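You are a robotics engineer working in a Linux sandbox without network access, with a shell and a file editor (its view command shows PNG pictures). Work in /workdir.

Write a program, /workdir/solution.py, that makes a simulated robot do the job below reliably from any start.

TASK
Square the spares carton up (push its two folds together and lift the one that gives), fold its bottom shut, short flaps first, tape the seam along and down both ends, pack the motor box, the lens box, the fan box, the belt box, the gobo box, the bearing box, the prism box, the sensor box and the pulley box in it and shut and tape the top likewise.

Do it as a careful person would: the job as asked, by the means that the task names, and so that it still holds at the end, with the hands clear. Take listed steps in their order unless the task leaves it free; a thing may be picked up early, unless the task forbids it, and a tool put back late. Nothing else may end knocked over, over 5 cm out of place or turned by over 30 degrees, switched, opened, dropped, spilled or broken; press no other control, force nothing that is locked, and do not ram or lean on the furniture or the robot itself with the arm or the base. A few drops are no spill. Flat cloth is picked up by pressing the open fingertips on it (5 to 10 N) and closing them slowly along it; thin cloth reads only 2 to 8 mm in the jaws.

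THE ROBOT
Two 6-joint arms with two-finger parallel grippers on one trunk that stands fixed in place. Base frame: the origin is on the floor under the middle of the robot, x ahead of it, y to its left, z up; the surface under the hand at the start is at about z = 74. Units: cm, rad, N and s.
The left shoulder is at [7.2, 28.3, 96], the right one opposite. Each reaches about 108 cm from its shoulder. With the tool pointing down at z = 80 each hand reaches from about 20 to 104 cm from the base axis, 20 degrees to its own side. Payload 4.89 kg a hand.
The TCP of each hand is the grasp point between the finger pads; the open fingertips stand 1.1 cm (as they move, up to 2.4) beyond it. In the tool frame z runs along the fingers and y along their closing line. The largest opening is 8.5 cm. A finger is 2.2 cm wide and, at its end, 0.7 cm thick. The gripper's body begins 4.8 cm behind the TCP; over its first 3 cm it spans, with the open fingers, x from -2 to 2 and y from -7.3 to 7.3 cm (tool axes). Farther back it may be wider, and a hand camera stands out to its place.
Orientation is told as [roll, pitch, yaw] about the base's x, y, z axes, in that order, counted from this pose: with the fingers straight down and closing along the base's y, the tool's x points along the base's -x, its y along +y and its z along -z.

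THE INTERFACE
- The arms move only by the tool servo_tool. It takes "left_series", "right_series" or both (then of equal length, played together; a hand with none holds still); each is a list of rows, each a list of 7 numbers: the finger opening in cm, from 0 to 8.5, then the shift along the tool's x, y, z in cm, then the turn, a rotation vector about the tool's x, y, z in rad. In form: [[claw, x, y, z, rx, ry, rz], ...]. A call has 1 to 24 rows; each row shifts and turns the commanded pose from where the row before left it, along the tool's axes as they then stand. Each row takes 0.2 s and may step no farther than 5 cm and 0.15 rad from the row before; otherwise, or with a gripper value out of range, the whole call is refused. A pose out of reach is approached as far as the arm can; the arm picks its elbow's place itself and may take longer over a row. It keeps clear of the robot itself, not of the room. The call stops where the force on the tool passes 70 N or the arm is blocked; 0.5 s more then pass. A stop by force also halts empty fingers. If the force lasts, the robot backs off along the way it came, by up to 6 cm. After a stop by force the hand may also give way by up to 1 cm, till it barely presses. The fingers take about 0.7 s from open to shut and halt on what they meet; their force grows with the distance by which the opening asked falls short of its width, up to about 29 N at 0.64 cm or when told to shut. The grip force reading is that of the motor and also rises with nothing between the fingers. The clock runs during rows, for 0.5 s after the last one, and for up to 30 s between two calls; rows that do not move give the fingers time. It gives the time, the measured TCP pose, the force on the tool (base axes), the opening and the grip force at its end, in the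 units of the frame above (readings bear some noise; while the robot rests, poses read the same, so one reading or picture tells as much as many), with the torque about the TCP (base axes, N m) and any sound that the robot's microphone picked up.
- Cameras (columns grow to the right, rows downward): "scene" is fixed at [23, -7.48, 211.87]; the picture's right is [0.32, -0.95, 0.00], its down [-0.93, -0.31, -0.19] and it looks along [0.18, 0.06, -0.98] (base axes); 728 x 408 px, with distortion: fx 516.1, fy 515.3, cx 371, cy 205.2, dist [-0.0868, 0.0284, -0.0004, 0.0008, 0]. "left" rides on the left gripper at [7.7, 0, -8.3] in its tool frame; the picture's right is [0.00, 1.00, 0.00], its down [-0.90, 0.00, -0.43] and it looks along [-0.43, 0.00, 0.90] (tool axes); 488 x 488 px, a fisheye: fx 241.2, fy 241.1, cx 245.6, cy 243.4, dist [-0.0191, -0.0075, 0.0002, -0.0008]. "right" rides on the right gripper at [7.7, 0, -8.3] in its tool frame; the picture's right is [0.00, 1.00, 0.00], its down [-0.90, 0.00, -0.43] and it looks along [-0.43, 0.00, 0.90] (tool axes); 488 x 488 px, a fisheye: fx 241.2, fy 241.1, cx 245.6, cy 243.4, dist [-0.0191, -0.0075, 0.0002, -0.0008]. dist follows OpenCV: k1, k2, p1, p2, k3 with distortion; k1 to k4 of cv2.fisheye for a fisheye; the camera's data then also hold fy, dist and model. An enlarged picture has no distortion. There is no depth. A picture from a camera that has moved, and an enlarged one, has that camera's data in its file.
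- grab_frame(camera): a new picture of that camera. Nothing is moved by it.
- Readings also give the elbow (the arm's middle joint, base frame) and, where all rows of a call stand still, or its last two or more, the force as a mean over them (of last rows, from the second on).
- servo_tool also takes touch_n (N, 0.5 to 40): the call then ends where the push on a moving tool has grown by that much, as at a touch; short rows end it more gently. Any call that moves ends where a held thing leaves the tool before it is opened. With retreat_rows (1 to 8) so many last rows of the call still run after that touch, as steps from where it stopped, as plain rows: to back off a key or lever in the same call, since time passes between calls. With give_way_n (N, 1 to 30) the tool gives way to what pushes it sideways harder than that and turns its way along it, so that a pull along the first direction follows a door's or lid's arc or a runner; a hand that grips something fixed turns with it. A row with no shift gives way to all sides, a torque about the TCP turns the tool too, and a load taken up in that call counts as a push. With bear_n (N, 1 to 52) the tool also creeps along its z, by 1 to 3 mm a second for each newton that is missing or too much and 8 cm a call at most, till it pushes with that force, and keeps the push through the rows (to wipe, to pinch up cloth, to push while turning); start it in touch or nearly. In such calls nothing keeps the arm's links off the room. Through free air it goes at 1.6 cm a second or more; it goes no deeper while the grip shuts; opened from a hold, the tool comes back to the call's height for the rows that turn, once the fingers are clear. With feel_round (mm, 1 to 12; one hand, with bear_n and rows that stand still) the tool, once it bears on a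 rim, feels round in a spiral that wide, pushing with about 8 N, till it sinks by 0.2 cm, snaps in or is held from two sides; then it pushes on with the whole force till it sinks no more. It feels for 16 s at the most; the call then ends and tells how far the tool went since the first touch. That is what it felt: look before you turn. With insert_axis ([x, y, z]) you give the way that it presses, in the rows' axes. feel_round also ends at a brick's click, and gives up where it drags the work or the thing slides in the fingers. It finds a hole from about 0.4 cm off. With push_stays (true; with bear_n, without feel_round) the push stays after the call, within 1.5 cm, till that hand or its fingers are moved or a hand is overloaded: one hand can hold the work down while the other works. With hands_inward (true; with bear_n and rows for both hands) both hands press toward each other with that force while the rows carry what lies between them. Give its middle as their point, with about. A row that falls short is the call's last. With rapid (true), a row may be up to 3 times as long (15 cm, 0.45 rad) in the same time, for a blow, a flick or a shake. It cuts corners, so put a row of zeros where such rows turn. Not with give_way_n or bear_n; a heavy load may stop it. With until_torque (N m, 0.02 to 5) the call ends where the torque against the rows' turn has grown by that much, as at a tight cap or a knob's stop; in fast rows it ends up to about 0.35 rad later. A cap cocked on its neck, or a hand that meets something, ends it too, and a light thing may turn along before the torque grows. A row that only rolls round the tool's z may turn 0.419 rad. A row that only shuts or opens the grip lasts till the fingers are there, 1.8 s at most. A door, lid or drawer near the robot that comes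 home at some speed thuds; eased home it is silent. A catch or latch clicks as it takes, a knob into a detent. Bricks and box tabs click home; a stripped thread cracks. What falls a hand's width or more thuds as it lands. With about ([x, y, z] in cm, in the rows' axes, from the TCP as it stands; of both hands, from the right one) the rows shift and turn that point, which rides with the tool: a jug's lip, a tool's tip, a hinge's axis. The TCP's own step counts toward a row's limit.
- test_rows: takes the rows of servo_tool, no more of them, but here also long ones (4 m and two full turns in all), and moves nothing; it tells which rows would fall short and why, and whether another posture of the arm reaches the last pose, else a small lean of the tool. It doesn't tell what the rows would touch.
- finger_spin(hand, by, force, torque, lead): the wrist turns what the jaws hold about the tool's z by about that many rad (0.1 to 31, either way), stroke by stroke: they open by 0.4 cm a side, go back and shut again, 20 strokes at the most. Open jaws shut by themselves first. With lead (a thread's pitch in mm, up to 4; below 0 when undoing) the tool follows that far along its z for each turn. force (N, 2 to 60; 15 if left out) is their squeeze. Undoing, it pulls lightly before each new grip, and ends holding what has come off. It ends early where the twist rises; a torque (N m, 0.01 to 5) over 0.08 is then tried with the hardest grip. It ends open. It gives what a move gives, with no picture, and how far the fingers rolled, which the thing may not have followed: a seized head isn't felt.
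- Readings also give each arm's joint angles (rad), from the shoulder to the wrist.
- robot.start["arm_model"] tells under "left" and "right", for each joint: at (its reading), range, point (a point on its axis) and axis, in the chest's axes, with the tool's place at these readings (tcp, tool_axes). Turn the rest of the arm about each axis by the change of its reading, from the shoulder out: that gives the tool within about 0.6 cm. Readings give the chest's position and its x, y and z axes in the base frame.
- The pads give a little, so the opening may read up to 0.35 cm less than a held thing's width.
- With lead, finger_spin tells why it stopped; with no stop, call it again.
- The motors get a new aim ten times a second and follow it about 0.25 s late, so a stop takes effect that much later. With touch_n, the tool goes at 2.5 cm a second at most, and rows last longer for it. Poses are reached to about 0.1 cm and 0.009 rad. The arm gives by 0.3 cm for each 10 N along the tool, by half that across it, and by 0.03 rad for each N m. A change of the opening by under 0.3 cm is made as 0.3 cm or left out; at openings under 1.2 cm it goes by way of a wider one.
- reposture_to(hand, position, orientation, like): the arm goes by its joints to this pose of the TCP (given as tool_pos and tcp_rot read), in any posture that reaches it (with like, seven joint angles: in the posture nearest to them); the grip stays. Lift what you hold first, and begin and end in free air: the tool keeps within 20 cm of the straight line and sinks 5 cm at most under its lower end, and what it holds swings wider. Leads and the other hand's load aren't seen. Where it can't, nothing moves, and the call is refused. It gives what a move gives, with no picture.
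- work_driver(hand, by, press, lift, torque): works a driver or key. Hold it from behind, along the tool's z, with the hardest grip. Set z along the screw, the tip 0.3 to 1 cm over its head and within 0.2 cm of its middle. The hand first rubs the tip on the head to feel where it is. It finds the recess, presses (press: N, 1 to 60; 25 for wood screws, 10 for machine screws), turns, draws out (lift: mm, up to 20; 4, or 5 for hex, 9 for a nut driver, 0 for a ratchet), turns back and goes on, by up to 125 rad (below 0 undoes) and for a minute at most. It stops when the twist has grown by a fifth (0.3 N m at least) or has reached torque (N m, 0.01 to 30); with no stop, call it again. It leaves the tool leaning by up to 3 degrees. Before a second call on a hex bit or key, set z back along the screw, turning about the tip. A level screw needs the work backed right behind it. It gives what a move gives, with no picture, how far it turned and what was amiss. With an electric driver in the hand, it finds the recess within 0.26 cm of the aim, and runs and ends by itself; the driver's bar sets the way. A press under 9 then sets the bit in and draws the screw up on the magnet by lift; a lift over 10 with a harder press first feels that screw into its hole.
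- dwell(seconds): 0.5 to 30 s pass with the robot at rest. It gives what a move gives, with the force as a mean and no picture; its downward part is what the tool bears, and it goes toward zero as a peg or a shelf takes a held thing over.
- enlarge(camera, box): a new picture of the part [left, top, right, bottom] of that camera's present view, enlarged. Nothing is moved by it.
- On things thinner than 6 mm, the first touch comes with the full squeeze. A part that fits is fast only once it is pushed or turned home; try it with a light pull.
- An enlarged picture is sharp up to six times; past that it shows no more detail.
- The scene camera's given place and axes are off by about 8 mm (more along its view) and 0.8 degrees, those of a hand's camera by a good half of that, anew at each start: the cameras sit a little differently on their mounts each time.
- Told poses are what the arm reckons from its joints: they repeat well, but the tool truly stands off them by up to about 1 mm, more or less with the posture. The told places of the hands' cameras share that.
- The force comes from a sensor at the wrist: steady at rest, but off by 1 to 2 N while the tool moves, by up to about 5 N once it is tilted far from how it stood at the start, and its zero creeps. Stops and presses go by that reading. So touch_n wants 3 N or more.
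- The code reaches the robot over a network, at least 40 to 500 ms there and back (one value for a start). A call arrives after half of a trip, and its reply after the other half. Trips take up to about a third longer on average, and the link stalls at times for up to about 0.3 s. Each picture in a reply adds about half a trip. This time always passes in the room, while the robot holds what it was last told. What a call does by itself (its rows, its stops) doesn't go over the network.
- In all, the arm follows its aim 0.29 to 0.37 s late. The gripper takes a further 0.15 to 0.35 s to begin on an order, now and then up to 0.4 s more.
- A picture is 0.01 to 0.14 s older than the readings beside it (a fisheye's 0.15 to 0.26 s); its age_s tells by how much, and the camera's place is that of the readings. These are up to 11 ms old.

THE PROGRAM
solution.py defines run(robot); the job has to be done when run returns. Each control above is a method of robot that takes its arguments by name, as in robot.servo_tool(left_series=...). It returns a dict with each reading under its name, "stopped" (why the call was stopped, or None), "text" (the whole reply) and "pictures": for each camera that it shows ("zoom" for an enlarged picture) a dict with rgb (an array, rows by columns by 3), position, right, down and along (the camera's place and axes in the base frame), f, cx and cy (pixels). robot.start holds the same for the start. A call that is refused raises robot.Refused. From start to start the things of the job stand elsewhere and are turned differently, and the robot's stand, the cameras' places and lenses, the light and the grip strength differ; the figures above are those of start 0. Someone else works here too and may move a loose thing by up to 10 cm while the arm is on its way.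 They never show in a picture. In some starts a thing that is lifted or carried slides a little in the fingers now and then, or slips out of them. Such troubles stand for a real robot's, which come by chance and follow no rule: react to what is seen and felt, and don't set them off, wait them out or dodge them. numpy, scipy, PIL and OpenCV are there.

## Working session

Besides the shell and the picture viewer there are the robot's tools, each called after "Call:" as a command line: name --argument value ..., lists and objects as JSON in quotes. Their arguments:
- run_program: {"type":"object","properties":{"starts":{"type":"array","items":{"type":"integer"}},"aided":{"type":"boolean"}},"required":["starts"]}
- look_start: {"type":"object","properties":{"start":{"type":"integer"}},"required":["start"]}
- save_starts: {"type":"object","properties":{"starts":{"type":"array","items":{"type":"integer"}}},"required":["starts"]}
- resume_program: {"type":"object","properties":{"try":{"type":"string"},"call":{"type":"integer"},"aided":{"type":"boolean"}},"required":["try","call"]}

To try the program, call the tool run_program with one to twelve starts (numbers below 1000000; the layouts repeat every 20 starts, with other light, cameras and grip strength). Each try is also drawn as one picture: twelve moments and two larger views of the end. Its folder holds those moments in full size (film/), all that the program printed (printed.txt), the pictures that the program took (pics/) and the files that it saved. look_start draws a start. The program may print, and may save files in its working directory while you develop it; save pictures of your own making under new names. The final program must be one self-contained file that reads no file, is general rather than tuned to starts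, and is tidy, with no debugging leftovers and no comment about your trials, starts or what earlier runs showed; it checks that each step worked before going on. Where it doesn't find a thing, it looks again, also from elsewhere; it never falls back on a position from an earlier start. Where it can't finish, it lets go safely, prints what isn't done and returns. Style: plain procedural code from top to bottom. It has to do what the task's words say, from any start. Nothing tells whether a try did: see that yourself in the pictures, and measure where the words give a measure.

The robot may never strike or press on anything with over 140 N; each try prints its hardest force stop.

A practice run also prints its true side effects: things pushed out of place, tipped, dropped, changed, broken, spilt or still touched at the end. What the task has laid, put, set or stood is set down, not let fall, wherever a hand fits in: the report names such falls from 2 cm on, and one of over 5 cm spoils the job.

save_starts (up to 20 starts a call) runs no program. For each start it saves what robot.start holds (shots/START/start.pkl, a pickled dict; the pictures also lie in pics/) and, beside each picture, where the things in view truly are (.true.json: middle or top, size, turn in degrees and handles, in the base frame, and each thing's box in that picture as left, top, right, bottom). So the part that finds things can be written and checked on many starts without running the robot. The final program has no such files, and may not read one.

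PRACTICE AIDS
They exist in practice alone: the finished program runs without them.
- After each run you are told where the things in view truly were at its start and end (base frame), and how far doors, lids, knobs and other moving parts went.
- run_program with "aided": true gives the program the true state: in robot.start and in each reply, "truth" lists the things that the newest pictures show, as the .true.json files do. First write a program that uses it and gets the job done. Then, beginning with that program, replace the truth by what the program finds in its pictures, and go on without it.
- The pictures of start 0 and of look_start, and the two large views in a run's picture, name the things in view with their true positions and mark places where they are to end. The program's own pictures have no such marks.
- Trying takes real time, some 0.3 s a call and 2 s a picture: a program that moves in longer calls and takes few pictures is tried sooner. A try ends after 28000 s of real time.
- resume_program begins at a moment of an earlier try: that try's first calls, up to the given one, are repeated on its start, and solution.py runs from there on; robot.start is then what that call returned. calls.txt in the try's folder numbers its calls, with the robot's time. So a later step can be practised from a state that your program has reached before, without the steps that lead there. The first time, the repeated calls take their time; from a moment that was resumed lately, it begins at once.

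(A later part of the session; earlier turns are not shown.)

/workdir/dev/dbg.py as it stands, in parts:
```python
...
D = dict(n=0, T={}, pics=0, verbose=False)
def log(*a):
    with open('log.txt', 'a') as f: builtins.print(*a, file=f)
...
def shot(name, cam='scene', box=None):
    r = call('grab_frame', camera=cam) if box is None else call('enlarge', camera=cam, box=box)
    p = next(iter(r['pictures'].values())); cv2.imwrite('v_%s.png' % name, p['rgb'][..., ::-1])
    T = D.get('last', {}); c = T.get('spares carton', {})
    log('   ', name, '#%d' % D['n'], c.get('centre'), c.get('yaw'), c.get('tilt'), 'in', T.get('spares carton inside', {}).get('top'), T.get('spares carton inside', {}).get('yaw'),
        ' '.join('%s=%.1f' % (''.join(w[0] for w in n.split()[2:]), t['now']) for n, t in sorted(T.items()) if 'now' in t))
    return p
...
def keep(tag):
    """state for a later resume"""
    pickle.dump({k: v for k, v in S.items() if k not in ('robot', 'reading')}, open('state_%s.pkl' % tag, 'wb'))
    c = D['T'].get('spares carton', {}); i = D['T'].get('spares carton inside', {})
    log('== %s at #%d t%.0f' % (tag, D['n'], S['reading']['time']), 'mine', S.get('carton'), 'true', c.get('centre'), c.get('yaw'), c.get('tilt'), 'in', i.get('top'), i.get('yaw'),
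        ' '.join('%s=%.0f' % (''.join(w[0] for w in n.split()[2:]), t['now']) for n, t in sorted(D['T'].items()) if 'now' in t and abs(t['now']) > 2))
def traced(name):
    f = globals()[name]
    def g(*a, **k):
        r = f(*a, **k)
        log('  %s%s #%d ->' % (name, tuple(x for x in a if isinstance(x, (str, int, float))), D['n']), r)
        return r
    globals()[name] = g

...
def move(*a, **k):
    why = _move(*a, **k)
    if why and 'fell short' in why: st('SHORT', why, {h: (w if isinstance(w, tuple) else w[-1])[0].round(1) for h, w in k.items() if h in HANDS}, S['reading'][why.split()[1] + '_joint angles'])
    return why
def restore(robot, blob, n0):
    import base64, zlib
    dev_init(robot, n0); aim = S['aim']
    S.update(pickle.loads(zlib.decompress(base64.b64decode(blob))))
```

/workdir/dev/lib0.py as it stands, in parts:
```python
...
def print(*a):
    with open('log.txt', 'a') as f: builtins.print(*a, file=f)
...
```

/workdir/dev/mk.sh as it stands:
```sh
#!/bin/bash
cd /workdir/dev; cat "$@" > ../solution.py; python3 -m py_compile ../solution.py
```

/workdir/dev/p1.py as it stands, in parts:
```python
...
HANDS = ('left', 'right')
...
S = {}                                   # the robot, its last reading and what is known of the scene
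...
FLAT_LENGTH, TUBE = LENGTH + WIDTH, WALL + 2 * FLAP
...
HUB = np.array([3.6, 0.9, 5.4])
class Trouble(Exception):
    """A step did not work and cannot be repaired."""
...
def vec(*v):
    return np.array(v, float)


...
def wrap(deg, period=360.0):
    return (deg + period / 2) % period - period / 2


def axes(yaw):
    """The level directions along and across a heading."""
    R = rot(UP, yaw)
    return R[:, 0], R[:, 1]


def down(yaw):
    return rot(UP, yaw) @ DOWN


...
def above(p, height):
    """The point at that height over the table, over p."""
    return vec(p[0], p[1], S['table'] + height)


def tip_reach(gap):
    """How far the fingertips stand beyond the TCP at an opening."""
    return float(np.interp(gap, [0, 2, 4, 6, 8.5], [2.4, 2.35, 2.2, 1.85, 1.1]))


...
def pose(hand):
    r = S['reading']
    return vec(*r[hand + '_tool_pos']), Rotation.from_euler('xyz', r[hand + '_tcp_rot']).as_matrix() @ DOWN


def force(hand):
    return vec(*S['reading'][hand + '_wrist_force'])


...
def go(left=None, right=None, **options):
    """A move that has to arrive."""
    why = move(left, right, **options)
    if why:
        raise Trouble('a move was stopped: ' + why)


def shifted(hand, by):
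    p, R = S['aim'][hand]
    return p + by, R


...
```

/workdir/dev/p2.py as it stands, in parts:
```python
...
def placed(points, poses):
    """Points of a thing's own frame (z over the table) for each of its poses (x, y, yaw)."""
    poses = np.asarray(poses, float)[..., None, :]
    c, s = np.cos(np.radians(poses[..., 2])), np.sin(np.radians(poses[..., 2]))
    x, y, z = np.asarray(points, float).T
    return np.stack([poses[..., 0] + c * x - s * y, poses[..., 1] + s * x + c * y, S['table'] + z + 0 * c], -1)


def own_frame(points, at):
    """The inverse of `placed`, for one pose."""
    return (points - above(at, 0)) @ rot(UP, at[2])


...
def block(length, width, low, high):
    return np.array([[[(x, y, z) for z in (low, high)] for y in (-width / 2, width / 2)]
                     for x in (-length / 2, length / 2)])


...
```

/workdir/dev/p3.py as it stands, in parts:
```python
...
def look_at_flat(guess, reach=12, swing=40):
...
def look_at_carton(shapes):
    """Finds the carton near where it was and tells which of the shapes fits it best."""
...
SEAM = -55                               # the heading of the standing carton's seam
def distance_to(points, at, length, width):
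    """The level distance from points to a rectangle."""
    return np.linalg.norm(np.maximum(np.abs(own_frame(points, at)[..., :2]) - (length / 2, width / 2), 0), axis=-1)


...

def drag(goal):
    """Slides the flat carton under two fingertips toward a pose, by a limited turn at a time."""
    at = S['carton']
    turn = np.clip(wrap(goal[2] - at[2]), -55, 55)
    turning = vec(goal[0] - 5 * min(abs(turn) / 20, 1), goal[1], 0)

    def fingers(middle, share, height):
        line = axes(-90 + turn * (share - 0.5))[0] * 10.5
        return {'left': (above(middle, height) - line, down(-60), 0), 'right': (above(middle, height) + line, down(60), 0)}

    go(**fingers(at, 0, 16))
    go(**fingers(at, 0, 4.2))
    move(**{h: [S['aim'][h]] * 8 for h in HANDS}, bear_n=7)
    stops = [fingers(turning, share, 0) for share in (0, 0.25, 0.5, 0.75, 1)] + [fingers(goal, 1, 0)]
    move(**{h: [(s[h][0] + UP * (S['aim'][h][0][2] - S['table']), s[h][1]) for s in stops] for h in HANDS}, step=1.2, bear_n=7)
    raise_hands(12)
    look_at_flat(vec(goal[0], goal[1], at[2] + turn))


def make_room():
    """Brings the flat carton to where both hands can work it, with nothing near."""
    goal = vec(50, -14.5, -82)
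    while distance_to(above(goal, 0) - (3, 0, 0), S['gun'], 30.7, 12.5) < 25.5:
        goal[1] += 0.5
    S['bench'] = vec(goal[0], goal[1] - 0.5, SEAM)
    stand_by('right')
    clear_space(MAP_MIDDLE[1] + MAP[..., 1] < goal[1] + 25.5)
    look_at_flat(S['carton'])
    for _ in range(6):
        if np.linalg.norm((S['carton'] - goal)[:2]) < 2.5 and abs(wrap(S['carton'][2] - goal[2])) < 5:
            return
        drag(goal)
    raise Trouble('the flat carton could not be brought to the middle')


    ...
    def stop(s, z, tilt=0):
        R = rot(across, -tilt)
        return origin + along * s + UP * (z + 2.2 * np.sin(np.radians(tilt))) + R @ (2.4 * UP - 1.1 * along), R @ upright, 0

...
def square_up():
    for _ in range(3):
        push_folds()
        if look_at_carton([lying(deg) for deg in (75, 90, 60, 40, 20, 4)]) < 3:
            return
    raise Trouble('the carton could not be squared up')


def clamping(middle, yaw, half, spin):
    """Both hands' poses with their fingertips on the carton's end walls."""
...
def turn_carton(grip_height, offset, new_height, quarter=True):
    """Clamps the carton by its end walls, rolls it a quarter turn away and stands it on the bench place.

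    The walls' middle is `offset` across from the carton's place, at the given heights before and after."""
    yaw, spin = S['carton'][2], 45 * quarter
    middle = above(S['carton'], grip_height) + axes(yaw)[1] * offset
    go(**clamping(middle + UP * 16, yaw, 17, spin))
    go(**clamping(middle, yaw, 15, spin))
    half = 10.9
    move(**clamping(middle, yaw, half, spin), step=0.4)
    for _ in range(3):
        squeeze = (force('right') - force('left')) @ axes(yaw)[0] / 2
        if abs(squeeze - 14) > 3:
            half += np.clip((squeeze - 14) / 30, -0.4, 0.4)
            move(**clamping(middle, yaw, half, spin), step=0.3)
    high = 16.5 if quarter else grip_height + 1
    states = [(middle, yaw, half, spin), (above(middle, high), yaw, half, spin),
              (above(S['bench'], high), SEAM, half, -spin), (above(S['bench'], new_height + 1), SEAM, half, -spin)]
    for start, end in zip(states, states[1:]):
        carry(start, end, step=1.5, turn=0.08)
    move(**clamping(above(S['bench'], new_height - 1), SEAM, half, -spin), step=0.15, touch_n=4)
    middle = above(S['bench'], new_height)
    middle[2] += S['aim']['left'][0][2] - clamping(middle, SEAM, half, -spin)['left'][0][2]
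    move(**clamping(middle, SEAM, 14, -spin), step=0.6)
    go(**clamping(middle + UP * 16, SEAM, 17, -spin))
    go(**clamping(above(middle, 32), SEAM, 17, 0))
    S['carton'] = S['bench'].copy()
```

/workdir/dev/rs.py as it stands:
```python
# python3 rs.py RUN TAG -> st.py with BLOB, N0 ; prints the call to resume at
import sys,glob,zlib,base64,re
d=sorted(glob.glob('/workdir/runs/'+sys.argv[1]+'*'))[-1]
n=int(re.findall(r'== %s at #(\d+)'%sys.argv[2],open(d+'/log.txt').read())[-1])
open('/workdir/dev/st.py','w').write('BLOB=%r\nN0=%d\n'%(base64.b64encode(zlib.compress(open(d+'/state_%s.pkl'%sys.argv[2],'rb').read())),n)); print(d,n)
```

```bash
cd /workdir/dev; python3 - <<'E'
s=open('/workdir/runs/042_start1/calls.txt').read().split('\n')
print('\n'.join(s[156:176]))
E
python3 rs.py 042 survey; echo "N0=163" >> st.py
cat > t2.py <<'E'
def run(robot):
    restore(robot,BLOB,N0); D['verbose']=True
    S['aim']={h:pose(h) for h in HANDS}
    at=vec(35.8,-26.3,-72)
    def fingers(middle, share, height,turn=0):
        line = axes(-90 + turn * (share - 0.5))[0] * 10.5
        return {'left': (above(middle, height) - line, down(-60), 0), 'right': (above(middle, height) + line, down(60), 0)}
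    go(**fingers(at, 0, 16)); go(**fingers(at, 0, 4.2))
    move(**{h: [S['aim'][h]] * 8 for h in HANDS}, bear_n=7); log(S['reading']['text'])
    for i in range(3):
        move(**{h: shifted(h,vec(0.7,0.7,0)) for h in HANDS},step=0.5, bear_n=7); shot('a%d'%i)
    move(**{h: shifted(h,vec(0,0,-0.4)) for h in HANDS},step=0.5)
    for i in range(3):
        move(**{h: shifted(h,vec(0.7,0.7,0)) for h in HANDS},step=0.5); shot('b%d'%i)
E
./mk.sh p1.py p2.py p3.py dbg.py st.py t2.py
```

```text
157 271.3 s servo_tool
158 273.1 s servo_tool
159 274.5 s servo_tool
160 277.4 s servo_tool
161 278.6 s dwell
162 278.8 s grab_frame
163 279.0 s grab_frame
164 280.9 s servo_tool
165 282.2 s servo_tool
166 284.6 s servo_tool
167 289.5 s servo_tool
168 290.9 s servo_tool
169 292.7 s servo_tool
170 294.4 s servo_tool
171 295.6 s dwell
172 295.7 s grab_frame
173 296.0 s grab_frame
174 298.0 s servo_tool
175 299.4 s servo_tool
176 301.8 s servo_tool
/workdir/runs/042_start1 34
```

Call:
resume_program --try "042_start1" --call 163 --aided true

```text
start 1: the program ran to its end; ended at 294 s after 16 calls; force stops 0; side effects: sp carton back is still touched; sp carton left top is still touched; picture: runs/043_start1/film.png
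truly, at the start (base frame, cm): spares carton middle [33.5, -19.1, 74.2], turned -72.0 degrees; motor box middle [63.7, 5.4, 75.8], turned 55.0 degrees; spares carton inside top [29.5, -20.4, 81.8], turned -72.0 degrees; lens box middle [42.8, 3.0, 75.6], turned -18.0 degrees; fan box middle [60.6, 13.6, 75.2], turned 136.0 degrees; belt box middle [36.9, 10.7, 75.1], turned 36.0 degrees; gobo box middle [57.6, -7.7, 75.0], turned -5.0 degrees; bearing box middle [49.2, 9.8, 75.4], turned -174.0 degrees; prism box middle [49.7, 19.6, 75.5], turned 31.0 degrees; sensor box middle [52.4, -19.4, 75.0], turned 177.0 degrees; pulley box middle [47.1, -4.0, 75.3], turned -54.0 degrees; spares carton back top flap middle [46.4, -30.7, 75.1], turned to 0.0 degrees (shut 90.0, open 0.0); spares carton back wall middle [38.2, -33.4, 75.1], turned to 178.0 degrees (shut 90.0, open 0.0); spares carton back bottom flap middle [30.0, -36.1, 75.1], turned to 0.0 degrees (shut 90.0, open 0.0); red tape gun middle [44.4, -62.5, 76.9], turned -15.0 degrees; spares carton front top flap middle [41.7, -16.4, 74.2], turned to 0.0 degrees (shut 90.0, open 0.0)
truly, at the end (base frame, cm): spares carton middle [33.6, -19.1, 74.2], turned -72.0 degrees; motor box middle [57.2, 22.9, 75.8], turned 34.0 degrees; spares carton inside top [29.6, -20.4, 81.8], turned -72.0 degrees; lens box middle [47.0, 27.7, 75.6], turned -55.0 degrees; fan box middle [60.6, 14.7, 75.2], turned 125.0 degrees; belt box middle [37.0, 14.7, 75.1], turned 35.0 degrees; gobo box middle [66.0, 25.1, 75.0], turned 35.0 degrees; bearing box middle [41.4, 22.4, 75.4], turned -145.0 degrees; prism box middle [49.7, 19.6, 75.5], turned 31.0 degrees; sensor box middle [34.9, 27.3, 75.0], turned -145.0 degrees; pulley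 box middle [68.7, 17.6, 75.3], turned -55.0 degrees; spares carton left top flap middle [40.3, -13.1, 74.8], turned to 0.3 degrees (shut 90.0, open 0.0); spares carton back wall middle [38.3, -33.3, 75.1], turned to 178.0 degrees (shut 90.0, open 0.0); spares carton front top flap middle [41.8, -16.4, 74.2], turned to 0.1 degrees (shut 90.0, open 0.0); spares carton back top flap middle [46.5, -30.6, 75.1], turned to 0.0 degrees (shut 90.0, open 0.0); spares carton left wall middle [32.5, -15.7, 74.8], turned to 2.0 degrees (shut 90.0, open 0.0)
truly, parts that move: spares carton back top flap turns from 90 (shut) to 0 (open) degrees: 0 at the start, 0 to 0 on the way, 0 at the end; spares carton back wall turns from 90 (shut) to 0 (open) degrees: 178 at the start, 178 to 178 on the way, 178 at the end; spares carton back bottom flap turns from 90 (shut) to 0 (open) degrees: 0 at the start, 0 to 0 on the way, 0 at the end; spares carton front top flap turns from 90 (shut) to 0 (open) degrees: 0 at the start, 0 to 0.1 on the way, 0.1 at the end; spares carton left top flap turns from 90 (shut) to 0 (open) degrees: 0 at the start, 0 to 0.3 on the way, 0.3 at the end; spares carton left wall turns from 90 (shut) to 0 (open) degrees: 2 at the start, 2 to 2 on the way, 2 at the end; spares carton left bottom flap turns from 90 (shut) to 0 (open) degrees: 0 at the start, 0 to 0 on the way, 0 at the end
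```

```bash
cd /workdir/runs/043_start1; cut -c1-240 log.txt
```

```text
#164 servo t281 L [ 35.8 -15.8  90. ] [-0.2 -0.4 -0.2] 0.0 R [ 35.8 -36.8  90. ] [-1.1 -0.3  0.2] 0.0  
#165 servo t282 L [ 35.9 -15.9  78.2] [-0.3  0.2  0.1] 0.0 R [ 35.8 -36.8  78.2] [0.3 0.8 0.4] 0.0  
#166 servo t285 L [ 35.8 -15.8  77.4] [-2.2  2.3  7.2] 0.0 R [ 35.8 -36.8  77.6] [-1.4  0.5  6.3] 0.0  
time: 284.7
left_tool_pos: [35.83, -15.83, 77.42]
left_tcp_rot: [0.002, -0.007, -1.045]
left_wrist_force: [-2.2, 2.3, 7.2]
left_mean force: [-1.22, 1.54, 4.63]
left_ft_torque: [-0.03, -0.1, 0.01]
left_finger_gap: 0.0
left_grasp_force: 29.8
left_joint angles: [0.888, 0.661, 0.0, 1.705, 2.374, 1.573, -0.159]
left_elbow: [21.89, 21.32, 129.5]
right_tool_pos: [35.8, -36.82, 77.62]
right_tcp_rot: [-0.007, 0.002, 1.051]
right_wrist_force: [-1.4, 0.5, 6.3]
right_mean force: [-0.77, 0.53, 3.24]
right_ft_torque: [-0.07, -0.02, -0.01]
right_finger_gap: 0.0
right_grasp_force: 29.8
right_joint angles: [-0.284, 0.073, 0.0, 2.705, 2.784, 1.574, -1.333]
right_elbow: [9.2, -42.2, 138.39]
left joints allow a turn about the tool's z of: [2.793, -3.142]
right joints allow a turn about the tool's z of: [4.363, -1.571]
chest position: [-0.03, -0.01, 96.01]
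chest axes: [[1.0, 0.0, 0.0002], [0.0, 1.0, -0.0002], [-0.0002, 0.0002, 1.0]]
#167 servo t286 L [ 36.5 -15.2  77.4] [-3.  -2.4  6.5] 0.0 R [ 36.4 -36.2  77.6] [-3.  -2.   6.6] 0.0  
    a0 #168 [33.5, -19.1, 74.2] -72.0 0 in [29.5, -20.4, 81.8] -72.0 bbf=0.0 bw=178.0 ftf=0.1 ltf=0.0 lw=2.0
#169 servo t287 L [ 37.2 -14.6  77.4] [-3.  -1.6  6.3] 0.0 R [ 37.1 -35.4  77.6] [-3.1 -2.9  7.6] 0.0  
    a1 #170 [33.6, -19.1, 74.2] -72.0 0 in [29.6, -20.4, 81.8] -72.0 bbf=0.0 bw=178.0 ftf=0.0 ltf=0.3 lw=2.0
#171 servo t289 L [ 37.9 -13.8  77.4] [-3.  -1.8  5.7] 0.0 R [ 37.9 -34.7  77.6] [-1.3 -1.6  5.2] 0.0  
    a2 #172 [33.6, -19.1, 74.2] -72.0 0 in [29.6, -20.4, 81.8] -72.0 bbf=0.0 bw=178.0 ftf=0.0 ltf=0.3 lw=2.0
#173 servo t290 L [ 37.9 -13.8  77.3] [-4.  -0.4 13.1] 0.0 R [ 37.9 -34.7  77.6] [-3.4 -1.  16.8] 0.0  
#174 servo t291 L [ 38.5 -13.2  77.3] [-5.4 -4.8 13.6] 0.0 R [ 38.6 -34.1  77.6] [-5.7 -3.2 17.4] 0.0  
    b0 #175 [33.6, -19.1, 74.2] -72.0 0 in [29.6, -20.4, 81.8] -72.0 btf=0.0 bw=178.0 ftf=0.1 ltf=0.3 lw=2.0
#176 servo t292 L [ 39.3 -12.6  77.3] [-5.6 -5.  13.7] 0.0 R [ 39.2 -33.5  77.6] [-7.2 -6.8 18.6] 0.0  
    b1 #177 [33.6, -19.1, 74.2] -72.0 0 in [29.6, -20.4, 81.8] -72.0 btf=0.0 bw=178.0 ftf=0.1 ltf=0.3 lw=2.0
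#178 servo t294 L [ 40.  -11.8  77.3] [-5.1 -4.1 11.8] 0.0 R [ 39.9 -32.8  77.6] [-6.1 -5.8 16.7] 0.0  
    b2 #179 [33.6, -19.1, 74.2] -72.0 0 in [29.6, -20.4, 81.8] -72.0 btf=0.0 bw=178.0 ftf=0.1 ltf=0.3 lw=2.0
```

```bash
cd /workdir/dev; python3 - <<'E'
s=open('p3.py').read()
a=s.index('def drag(goal)'); b=s.index('def make_room')
s=s[:a]+'''def distance_to_gun(points):
    local = own_frame(points, S['gun'])
    parts = [distance_to(points, (*placed([middle], S['gun'])[0, :2], S['gun'][2]), *size)
             for middle, size in (((-8.7, -1.6, 0), (13.4, 2.4)), ((11.5, -3.5, 0), (8, 5.6)))]
    return np.min(parts + [np.linalg.norm(local[..., :2] - HUB[:2], axis=-1) - 5.6], axis=0)


def close_in(poses, half, along, newtons):
    """Brings the hands together till they squeeze with that force; returns half their distance."""
    idle = force('right') - force('left')
    for _ in range(6):
        move(**poses(half), step=0.35)
        excess = (force('right') - force('left') - idle) @ along / 2 - newtons
        if abs(excess) < 2.5:
            return half
        half += np.clip(excess / 32, -0.35, 0.35)
    return None


def slide_flat(goal):
    """Takes the flat carton by two opposite edges and slides it toward a pose."""
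    at = S['carton']
    turn = wrap(goal[2] - at[2])
    quarter = min(range(4), key=lambda k: abs(wrap(at[2] + 90 * k + 90 + np.clip(turn / 2, -15, 15))))
    heading = wrap(at[2] + 90 * quarter)
    turn = np.clip(heading + turn, -138, -50) - heading
    wide = (FLAT_LENGTH, TUBE)[quarter % 2] / 2 + 2.1

    def fingers(middle, turned, half, height, offset):
        along, across = axes(heading + turned)
        p = above(middle, height + tip_reach(0)) + across * offset
        return {'left': (p - along * half, down(heading + turned), 0),
                'right': (p + along * half, down(heading + turned + 180), 0)}

    offset = max(range(-9, 10), key=lambda o: min(distance_to_gun(fingers(at, 0, wide, 0, o)['right'][0]), 4) - 0.1 * abs(o))
    go(**fingers(at, 0, wide, 14, offset))
    go(**fingers(at, 0, wide, 6, offset))
    if not move(**fingers(at, 0, wide, 0.15, offset), step=0.5, touch_n=5):
        half = close_in(lambda h: fingers(at, 0, h, 0.15, offset), wide - 1.1, axes(heading)[0], 8)
        if half:
            swivel = goal - (min(abs(turn) / 4, 5), 0, 0)
            stops = [fingers(swivel, turn * t, half, 0.15, offset) for t in np.linspace(0, 1, 9)]
            stops += [fingers(goal, turn, h, 0.15, offset) for h in (half, wide)]
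            if not move(**{h: [stop[h] for stop in stops] for h in HANDS}, step=1.2, turn=0.06):
                at = vec(goal[0], goal[1], at[2] + turn)
    look_at_flat(at, 16)


'''+s[b:]
s=s.replace("        drag(goal)","        slide_flat(goal)")
s=s.replace("while distance_to(above(goal, 0) - (3, 0, 0), S['gun'], 30.7, 12.5) < 25.5:","while distance_to_gun(above(goal, 0) - (3, 0, 0)) < 25.5:")
a=s.index("    half = 10.9\n"); b=s.index("    high = 16.5")
s=s[:a]+'''    half = close_in(lambda h: clamping(middle, yaw, h, spin), 10.9, axes(yaw)[0], 14)
    if not half:
        raise Trouble('the carton could not be clamped')
'''+s[b:]
open('p3.py','w').write(s)
E
cat > t2.py <<'E'
def run(robot):
    restore(robot,BLOB,N0); D['verbose']=True
    S['aim']={h:pose(h) for h in HANDS}
    for n in ('pick','set_down','look_at_flat','look_at_carton','fit_block','search_boxes','close_in'): traced(n)
    try:
        S['bench']=vec(50,-15,SEAM)
        slide_flat(vec(50,-14.5,-82)); keep('room')
        square_up(); keep('square')
        turn_carton(7.7,0,12.35); look_at_carton([block(22.7,15.7,0,TUBE)]); keep('stood')
    except Exception: log(traceback.format_exc())
E
./mk.sh p1.py p2.py p3.py dbg.py st.py t2.py
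```

```text
(no output)
```

Call:
resume_program --try "042_start1" --call 163 --aided true

```text
start 1: the program ran to its end; ended at 434 s after 66 calls; force stops 3, the hardest at 75 N; side effects: none; picture: runs/044_start1/film.png
truly, at the start (base frame, cm): spares carton middle [33.5, -19.1, 74.2], turned -72.0 degrees; motor box middle [63.7, 5.4, 75.8], turned 55.0 degrees; spares carton inside top [29.5, -20.4, 81.8], turned -72.0 degrees; lens box middle [42.8, 3.0, 75.6], turned -18.0 degrees; fan box middle [60.6, 13.6, 75.2], turned 136.0 degrees; belt box middle [36.9, 10.7, 75.1], turned 36.0 degrees; gobo box middle [57.6, -7.7, 75.0], turned -5.0 degrees; bearing box middle [49.2, 9.8, 75.4], turned -174.0 degrees; prism box middle [49.7, 19.6, 75.5], turned 31.0 degrees; sensor box middle [52.4, -19.4, 75.0], turned 177.0 degrees; pulley box middle [47.1, -4.0, 75.3], turned -54.0 degrees; spares carton back top flap middle [46.4, -30.7, 75.1], turned to 0.0 degrees (shut 90.0, open 0.0); spares carton back wall middle [38.2, -33.4, 75.1], turned to 178.0 degrees (shut 90.0, open 0.0); spares carton back bottom flap middle [30.0, -36.1, 75.1], turned to 0.0 degrees (shut 90.0, open 0.0); red tape gun middle [44.4, -62.5, 76.9], turned -15.0 degrees; spares carton front top flap middle [41.7, -16.4, 74.2], turned to 0.0 degrees (shut 90.0, open 0.0)
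truly, at the end (base frame, cm): spares carton middle [47.3, 4.3, 74.2], turned -79.0 degrees; motor box middle [57.2, 22.9, 75.8], turned 34.0 degrees; spares carton inside top [43.2, 3.5, 81.9], turned -79.0 degrees; lens box middle [47.0, 27.7, 75.6], turned -55.0 degrees; fan box middle [61.0, 15.0, 75.2], turned 119.0 degrees; belt box middle [36.9, 16.5, 75.1], turned 25.0 degrees; gobo box middle [66.0, 25.1, 75.0], turned 35.0 degrees; bearing box middle [41.4, 22.4, 75.4], turned -145.0 degrees; prism box middle [49.7, 19.6, 75.5], turned 31.0 degrees; sensor box middle [34.9, 27.3, 75.0], turned -145.0 degrees; pulley box middle [68.7, 17.6, 75.3], turned -55.0 degrees; spares carton back wall middle [50.1, -10.4, 75.1], turned to 178.0 degrees (shut 90.0, open 0.0); spares carton left wall middle [46.7, 7.8, 74.8], turned to 2.0 degrees (shut 90.0, open 0.0); spares carton back bottom flap middle [41.6, -12.0, 75.1], turned to 0.5 degrees (shut 90.0, open 0.0); spares carton left bottom flap middle [38.6, 6.2, 74.8], turned to 0.4 degrees (shut 90.0, open 0.0); spares carton left top flap middle [54.8, 9.3, 74.8], turned to 0.3 degrees (shut 90.0, open 0.0)
truly, parts that move: spares carton back top flap turns from 90 (shut) to 0 (open) degrees: 0 at the start, 0 to 0.5 on the way, 0.5 at the end; spares carton back wall turns from 90 (shut) to 0 (open) degrees: 178 at the start, 177.9 to 178 on the way, 178 at the end; spares carton back bottom flap turns from 90 (shut) to 0 (open) degrees: 0 at the start, 0 to 0.5 on the way, 0.5 at the end; spares carton front top flap turns from 90 (shut) to 0 (open) degrees: 0 at the start, 0 to 0.2 on the way, 0.1 at the end; spares carton left wall turns from 90 (shut) to 0 (open) degrees: 2 at the start, 2 to 2.1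 on the way, 2 at the end; spares carton left top flap turns from 90 (shut) to 0 (open) degrees: 0 at the start, 0 to 0.3 on the way, 0.3 at the end; spares carton left bottom flap turns from 90 (shut) to 0 (open) degrees: 0 at the start, 0 to 0.4 on the way, 0.4 at the end; spares carton front bottom flap turns from 90 (shut) to 0 (open) degrees: 0.2 at the start, -0 to 0.2 on the way, -0 at the end
```

```bash
cd /workdir/runs/044_start1; cut -c1-200 log.txt
```

```text
#164 servo t281 L [29.3 -6.3 90.4] [ 0.5 -0.2  0.5] 0.0 R [ 42.1 -45.3  90.5] [-0.8 -0.1  1.4] 0.0  
#165 servo t282 L [29.2 -6.3 82.4] [0.2 0.3 0.3] 0.0 R [ 42.1 -45.4  82.4] [-0.7  0.2  0.1] 0.0  
#166 servo t285 L [29.2 -6.3 76.5] [ 0.1  0.3 -0.1] 0.0 R [ 42.2 -45.4  76.5] [-0.2  0.6  1.3] 0.0  
#167 servo t287 L [29.6 -7.3 76.5] [-1.3  2.7  0.1] 0.0 R [ 41.8 -44.4  76.5] [ 0.9 -2.5  0.8] 0.0  
#168 servo t288 L [29.6 -7.3 76.4] [-2.5  7.1 -0.1] 0.0 R [ 41.8 -44.4  76.6] [ 2.6 -6.7  0.1] 0.0  
  close_in(19.5, 8) #168 -> 19.343861089626103
#169 servo t294 L [46.6  4.8 76.5] [-1.5  6.5 -0.2] 0.0 R [ 51.8 -34.   76.5] [ 0.8 -6.6  0.3] 0.0  
#170 servo t295 L [47.2  5.9 76.6] [ 0.1  0.1 -0.4] 0.0 R [ 52.8 -35.   76.5] [-0.3  0.6  0.3] 0.0  
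#171 servo t297 L [ 47.1   5.9 106. ] [-0.3  0.  -0.1] 0.0 R [ 52.8 -34.9 106. ] [-0.8  0.3  1. ] 0.0  
#172 servo t299 L [ 48.4  -5.5 105.2] [ 0.6 -1.7 -0.4] 0.0 R [ 48.3 -23.6 105.3] [1.1 0.5 0.7] 0.0  
#173 dwell t300 L [ 48.4  -5.5 105.2] [ 0.5 -1.8 -0.5] 0.0 R [ 48.3 -23.6 105.3] [0.9 0.2 0.4] 0.0  
  look_at_flat(16,) #175 -> [ 49.79 -14.85 -82.08]
== room at #175 t300 mine [ 49.79 -14.85 -82.08] true [48.9, -7.1, 74.2] -82.0 0 in [44.7, -7.7, 81.8] -82.0 bw=178
#176 servo t304 L [47.   5.5 78.4] [-0.1  0.  -0.1] 0.0 R [ 51.9 -30.7  77.8] [0.2 0.3 0.9] 8.53  
#177 servo t306 L [47.   5.5 76.5] [-0.1  0.1  0.5] 0.0 R [ 51.9 -30.7  76.1] [-0.4  0.2  0.4] 8.53  
#178 servo t311 L [47.   5.8 76.5] [-0.6  1.8  0.6] 0.0 R [ 51.5 -27.9  76.2] [ 0.6 -1.1 -0.9] 8.53 stopped in row 18 (right hand): the force on the tool changed by as much as was asked; the 
#179 servo t312 L [46.9  6.2 76.5] [-2.9 17.4  3.2] 0.0 R [ 51.5 -27.3  76.2] [  2.3 -19.6   0.1] 8.57  
#180 servo t313 L [46.8  6.8 76.5] [-5.3 33.9  6.4] 0.0 R [ 51.5 -26.7  76.2] [  5.6 -38.6   0. ] 8.57  
#181 servo t314 L [46.8  6.9 76.6] [-5.7 38.9  7.5] 0.0 R [ 51.5 -26.5  76.3] [  7.  -44.2   0.4] 8.57  
#182 servo t320 L [46.7  7.3 76.4] [-5.7 38.2  1.9] 0.0 R [ 51.3 -24.3  87.5] [  6.5 -48.   16.7] 8.57  
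#183 servo t322 L [46.7  7.8 76.4] [-2.3  2.6  1.5] 0.0 R [ 51.2 -23.3  89.1] [ 1.1 -2.2  0.3] 8.53 stopped in row 6 (right hand): the force on the tool passed its limit at 75 N (the reading  1, the h
#184 servo t323 L [45.1 19.7 88.4] [ 0.2 -0.3  0. ] 0.0 R [ 51.2 -23.2  89.1] [0.3 1.1 0.2] 8.53  
#185 servo t329 L [45.1 19.7 88.4] [-0.1 -0.4 -0.2] 0.0 R [48.9 -7.7 89. ] [0.6 0.2 0. ] 8.53  
#186 servo t334 L [45.1 19.7 88.4] [ 0.2 -0.4 -0.3] 0.0 R [ 49.5 -12.1  90.6] [0.3 1.1 0.3] 8.53  
#187 servo t338 L [45.1 19.7 88.4] [ 0.1 -0.4 -0.1] 0.0 R [ 50.5 -19.2  89.2] [-0.9  0.2  0.5] 8.53  
#188 servo t339 L [45.1 19.7 88.4] [ 0.  -0.1  0. ] 0.0 R [ 50.8 -21.4  95.1] [ 0.2  0.8 -0.1] 8.53  
#189 servo t341 L [ 45.   19.7 106. ] [ 0.4 -0.1 -0.6] 0.0 R [ 50.8 -21.6 106. ] [0.2 0.3 0. ] 8.53  
#190 servo t343 L [ 48.4  -5.7 113. ] [ 0.5 -1.7 -0.3] 0.0 R [ 48.3 -24.4 112.8] [1.6 1.1 0.5] 8.53  
#191 dwell t344 L [ 48.4  -5.7 113. ] [ 0.1 -1.6 -0.5] 0.0 R [ 48.4 -24.4 112.8] [1.5 1.3 0.9] 8.53  
#192 grab_ t344 L [ 48.4  -5.7 113. ] [ 0.1 -1.6 -0.5] 0.0 R [ 48.4 -24.4 112.8] [1.5 1.3 0.9] 8.53   None
  fit_block(12, 30) #193 -> (array([ 52.29,  -4.15, -82.24]), 0.15112552945576016)
  fit_block(12, 30) #193 -> (array([ 44.1 , -20.35, -80.41]), 0.19306666230502195)
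  fit_block(12, 30) #193 -> (array([ 51.68,  -3.66, -81.36]), 0.23839412689208983)
  fit_block(12, 30) #193 -> (array([ 46.6 ,  -9.78, -80.74]), 0.2594797578576493)
  fit_block(12, 30) #193 -> (array([ 50.04, -10.6 , -79.68]), 0.4809621862463049)
  fit_block(12, 30) #193 -> (array([ 49.41, -11.1 , -81.41]), 0.9986798095703125)
  look_at_carton() #193 -> 5
#194 servo t349 L [46.3  9.3 78.4] [-0.2  0.   0.4] 0.0 R [ 51.8 -26.5  77.7] [-0.1  0.3  0.7] 8.53   1, the hardest at 75 N
#195 servo t351 L [46.3  9.2 76.6] [-0.2 -0.1  0. ] 0.0 R [ 51.8 -26.5  76. ] [0.8 0.7 0.9] 8.53  
#196 servo t355 L [46.3  9.5 76.6] [-0.5  1.9  0.4] 0.0 R [ 51.5 -24.1  76.1] [ 0.6 -0.9  0.2] 8.53 stopped in row 15 (right hand): the force on the tool changed by as much as was asked; the 
#197 servo t356 L [46.2 10.  76.6] [-2.6 16.4  2.5] 0.0 R [ 51.4 -23.5  76.2] [  2.9 -18.1   0.3] 8.57  
#198 servo t358 L [46.2 10.5 76.6] [-6.  34.2  5.5] 0.0 R [ 51.3 -22.8  76.2] [  6.6 -39.    0.6] 8.57  
#199 servo t359 L [46.2 10.6 76.6] [-6.5 38.5  5.5] 0.0 R [ 51.4 -22.7  76.2] [  6.5 -42.8   0.9] 8.57  
#200 servo t364 L [46.  11.  76.5] [-4.8 37.1  0.1] 0.0 R [ 51.1 -20.6  87.4] [  6.8 -46.7  15.3] 8.57  
#201 servo t366 L [45.9 11.6 76.4] [-1.5  2.3  0.7] 0.0 R [ 51.  -19.4  89.2] [ 0.9 -2.7  0.6] 8.53 stopped in row 6 (right hand): the force on the tool passed its limit at 74 N (the reading  2, the h
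#202 servo t368 L [44.2 23.4 88.4] [-0.2  0.   0.2] 0.0 R [ 51.  -19.3  89.2] [ 0.5 -0.1  0.4] 8.53  
#203 servo t373 L [44.2 23.3 88.4] [-0.2 -0.2  0.2] 0.0 R [48.3 -3.9 89. ] [-0.2 -1.1  0.1] 8.53  
#204 servo t379 L [44.2 23.3 88.4] [-0.3 -0.2  0.1] 0.0 R [49.  -8.4 90.6] [-0.7  1.   0. ] 8.53  
#205 servo t382 L [44.2 23.3 88.4] [-0.2 -0.3  0.1] 0.0 R [ 50.  -15.5  89.2] [-0.1  0.5  0.4] 8.53  
#206 servo t383 L [44.2 23.3 88.4] [-0.3 -0.1  0.2] 0.0 R [ 50.3 -17.6  95.2] [0.2 0.6 0.8] 8.53  
#207 servo t385 L [ 44.1  23.4 106. ] [-0.1 -0.4  0. ] 0.0 R [ 50.3 -17.8 106. ] [0.2 0.6 0.4] 8.53  
#208 servo t388 L [ 47.7  -2.2 112.8] [ 0.5 -1.9 -0.2] 0.0 R [ 47.8 -20.6 112.9] [1.3 0.9 1. ] 8.53  
#209 dwell t389 L [ 47.7  -2.1 112.8] [ 0.4 -1.7 -0.2] 0.0 R [ 47.8 -20.6 112.9] [1.6 0.7 1.2] 8.53  
#210 grab_ t389 L [ 47.7  -2.1 112.8] [ 0.4 -1.7 -0.2] 0.0 R [ 47.8 -20.6 112.9] [1.6 0.7 1.2] 8.53   None
  fit_block(12, 30) #211 -> (array([ 51.73,  -0.22, -81.01]), 0.22235584259033203)
  fit_block(12, 30) #211 -> (array([ 52.09, -14.04, -80.34]), 0.24808091209048316)
  fit_block(12, 30) #211 -> (array([ 51.11,   0.15, -80.7 ]), 0.2385222816467285)
  fit_block(12, 30) #211 -> (array([ 49.85,  -5.41, -80.71]), 0.30323744473392017)
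  fit_block(12, 30) #211 -> (array([ 49.29,  -6.91, -80.06]), 0.473512804186022)
  fit_block(12, 30) #211 -> (array([ 48.91,  -7.4 , -80.75]), 0.998169657389323)
  look_at_carton() #211 -> 5
#212 servo t393 L [45.6 12.9 78.4] [-0.3  0.1  0.4] 0.0 R [ 51.4 -22.9  77.8] [-0.1 -0.1  1. ] 8.53   2, the hardest at 75 N
#213 servo t395 L [45.6 12.9 76.6] [-0.4 -0.4  0.1] 0.0 R [ 51.3 -22.9  76.1] [0.6 0.5 1.7] 8.53  
#214 servo t399 L [45.6 13.1 76.6] [0.  0.9 0.6] 0.0 R [ 51.  -20.5  76.2] [-0.1 -1.2  0.1] 8.53 stopped in row 15 (right hand): the force on the tool changed by as much as was asked; the 
#215 servo t401 L [45.5 13.6 76.6] [-3.1 16.2  2.8] 0.0 R [ 50.9 -19.9  76.2] [  3.4 -18.6   0.1] 8.57  
#216 servo t402 L [45.4 14.  76.6] [-5.9 33.4  5.6] 0.0 R [ 50.9 -19.3  76.2] [  5.9 -38.7   0.7] 8.57  
#217 servo t403 L [45.4 14.2 76.6] [-6.7 39.5  6. ] 0.0 R [ 50.8 -19.1  76.2] [  8.  -43.6   0.5] 8.57  
#218 servo t409 L [45.3 14.6 76.5] [-7.3 37.8  1.5] 0.0 R [ 50.7 -16.9  87.3] [  8.5 -48.3  16.2] 8.57  
#219 servo t410 L [45.2 15.2 76.5] [-2.   2.6  1.1] 0.0 R [ 50.6 -15.8  89. ] [ 0.4 -3.5  1.3] 8.53 stopped in row 6 (right hand): the force on the tool passed its limit at 75 N (the reading  3, the h
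#220 servo t412 L [43.2 27.  88.4] [ 0.3 -0.4 -0.2] 0.0 R [ 50.6 -15.8  89. ] [-0.3 -0.8  0.9] 8.53  
#221 servo t418 L [43.2 27.  88.4] [ 0.1  0.  -0.3] 0.0 R [47.7 -0.3 89. ] [-0.3 -0.1  0.8] 8.53  
#222 servo t423 L [43.2 27.  88.4] [ 0.1 -0.3 -0.1] 0.0 R [48.5 -4.7 90.7] [0.8 0.8 0. ] 8.53  
#223 servo t427 L [43.2 27.  88.4] [ 0.2 -0.4 -0.1] 0.0 R [ 49.5 -11.8  89.3] [0.5 0.8 1.5] 8.53  
#224 servo t428 L [43.2 27.  88.4] [ 0.3 -0.1  0.3] 0.0 R [ 49.9 -13.9  95.2] [0.2 0.5 0. ] 8.53  
#225 servo t430 L [ 43.2  27.  106.1] [-0.2 -0.2 -0.2] 0.0 R [ 49.9 -14.1 106.1] [0.4 0.9 0.2] 8.53  
#226 servo t432 L [ 47.3   1.5 112.9] [ 0.6 -1.7  0.2] 0.0 R [ 47.3 -17.  113. ] [1.2 1.2 0.1] 8.53  
#227 dwell t433 L [ 47.3   1.6 112.9] [ 0.  -1.7 -0.5] 0.0 R [ 47.3 -17.  112.9] [1.  1.2 0.3] 8.53  
#228 grab_ t433 L [ 47.3   1.6 112.9] [ 0.  -1.7 -0.5] 0.0 R [ 47.3 -17.  112.9] [1.  1.2 0.3] 8.53   None
  fit_block(12, 30) #229 -> (array([ 51.23,   4.16, -79.55]), 0.2131819725036621)
  fit_block(12, 30) #229 -> (array([ 51.65,  -9.51, -79.08]), 0.2513245627993629)
  fit_block(12, 30) #229 -> (array([ 50.6 ,   4.54, -79.02]), 0.306173095703125)
  fit_block(12, 30) #229 -> (array([ 49.83,   3.43, -79.06]), 0.2534734263564601)
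  fit_block(12, 30) #229 -> (array([ 49.02,  -3.34, -78.55]), 0.4725383036845439)
  fit_block(12, 30) #229 -> (array([ 48.48,  -2.72, -79.25]), 0.9843590096251605)
  look_at_carton() #229 -> 5
Traceback (most recent call last):
  File "solution.py", line 964, in run
    square_up(); keep('square')
    ~~~~~~~~~^^
  File "solution.py", line 843, in square_up
    raise Trouble('the carton could not be squared up')
<run_path>.Trouble: the carton could not be squared up
```

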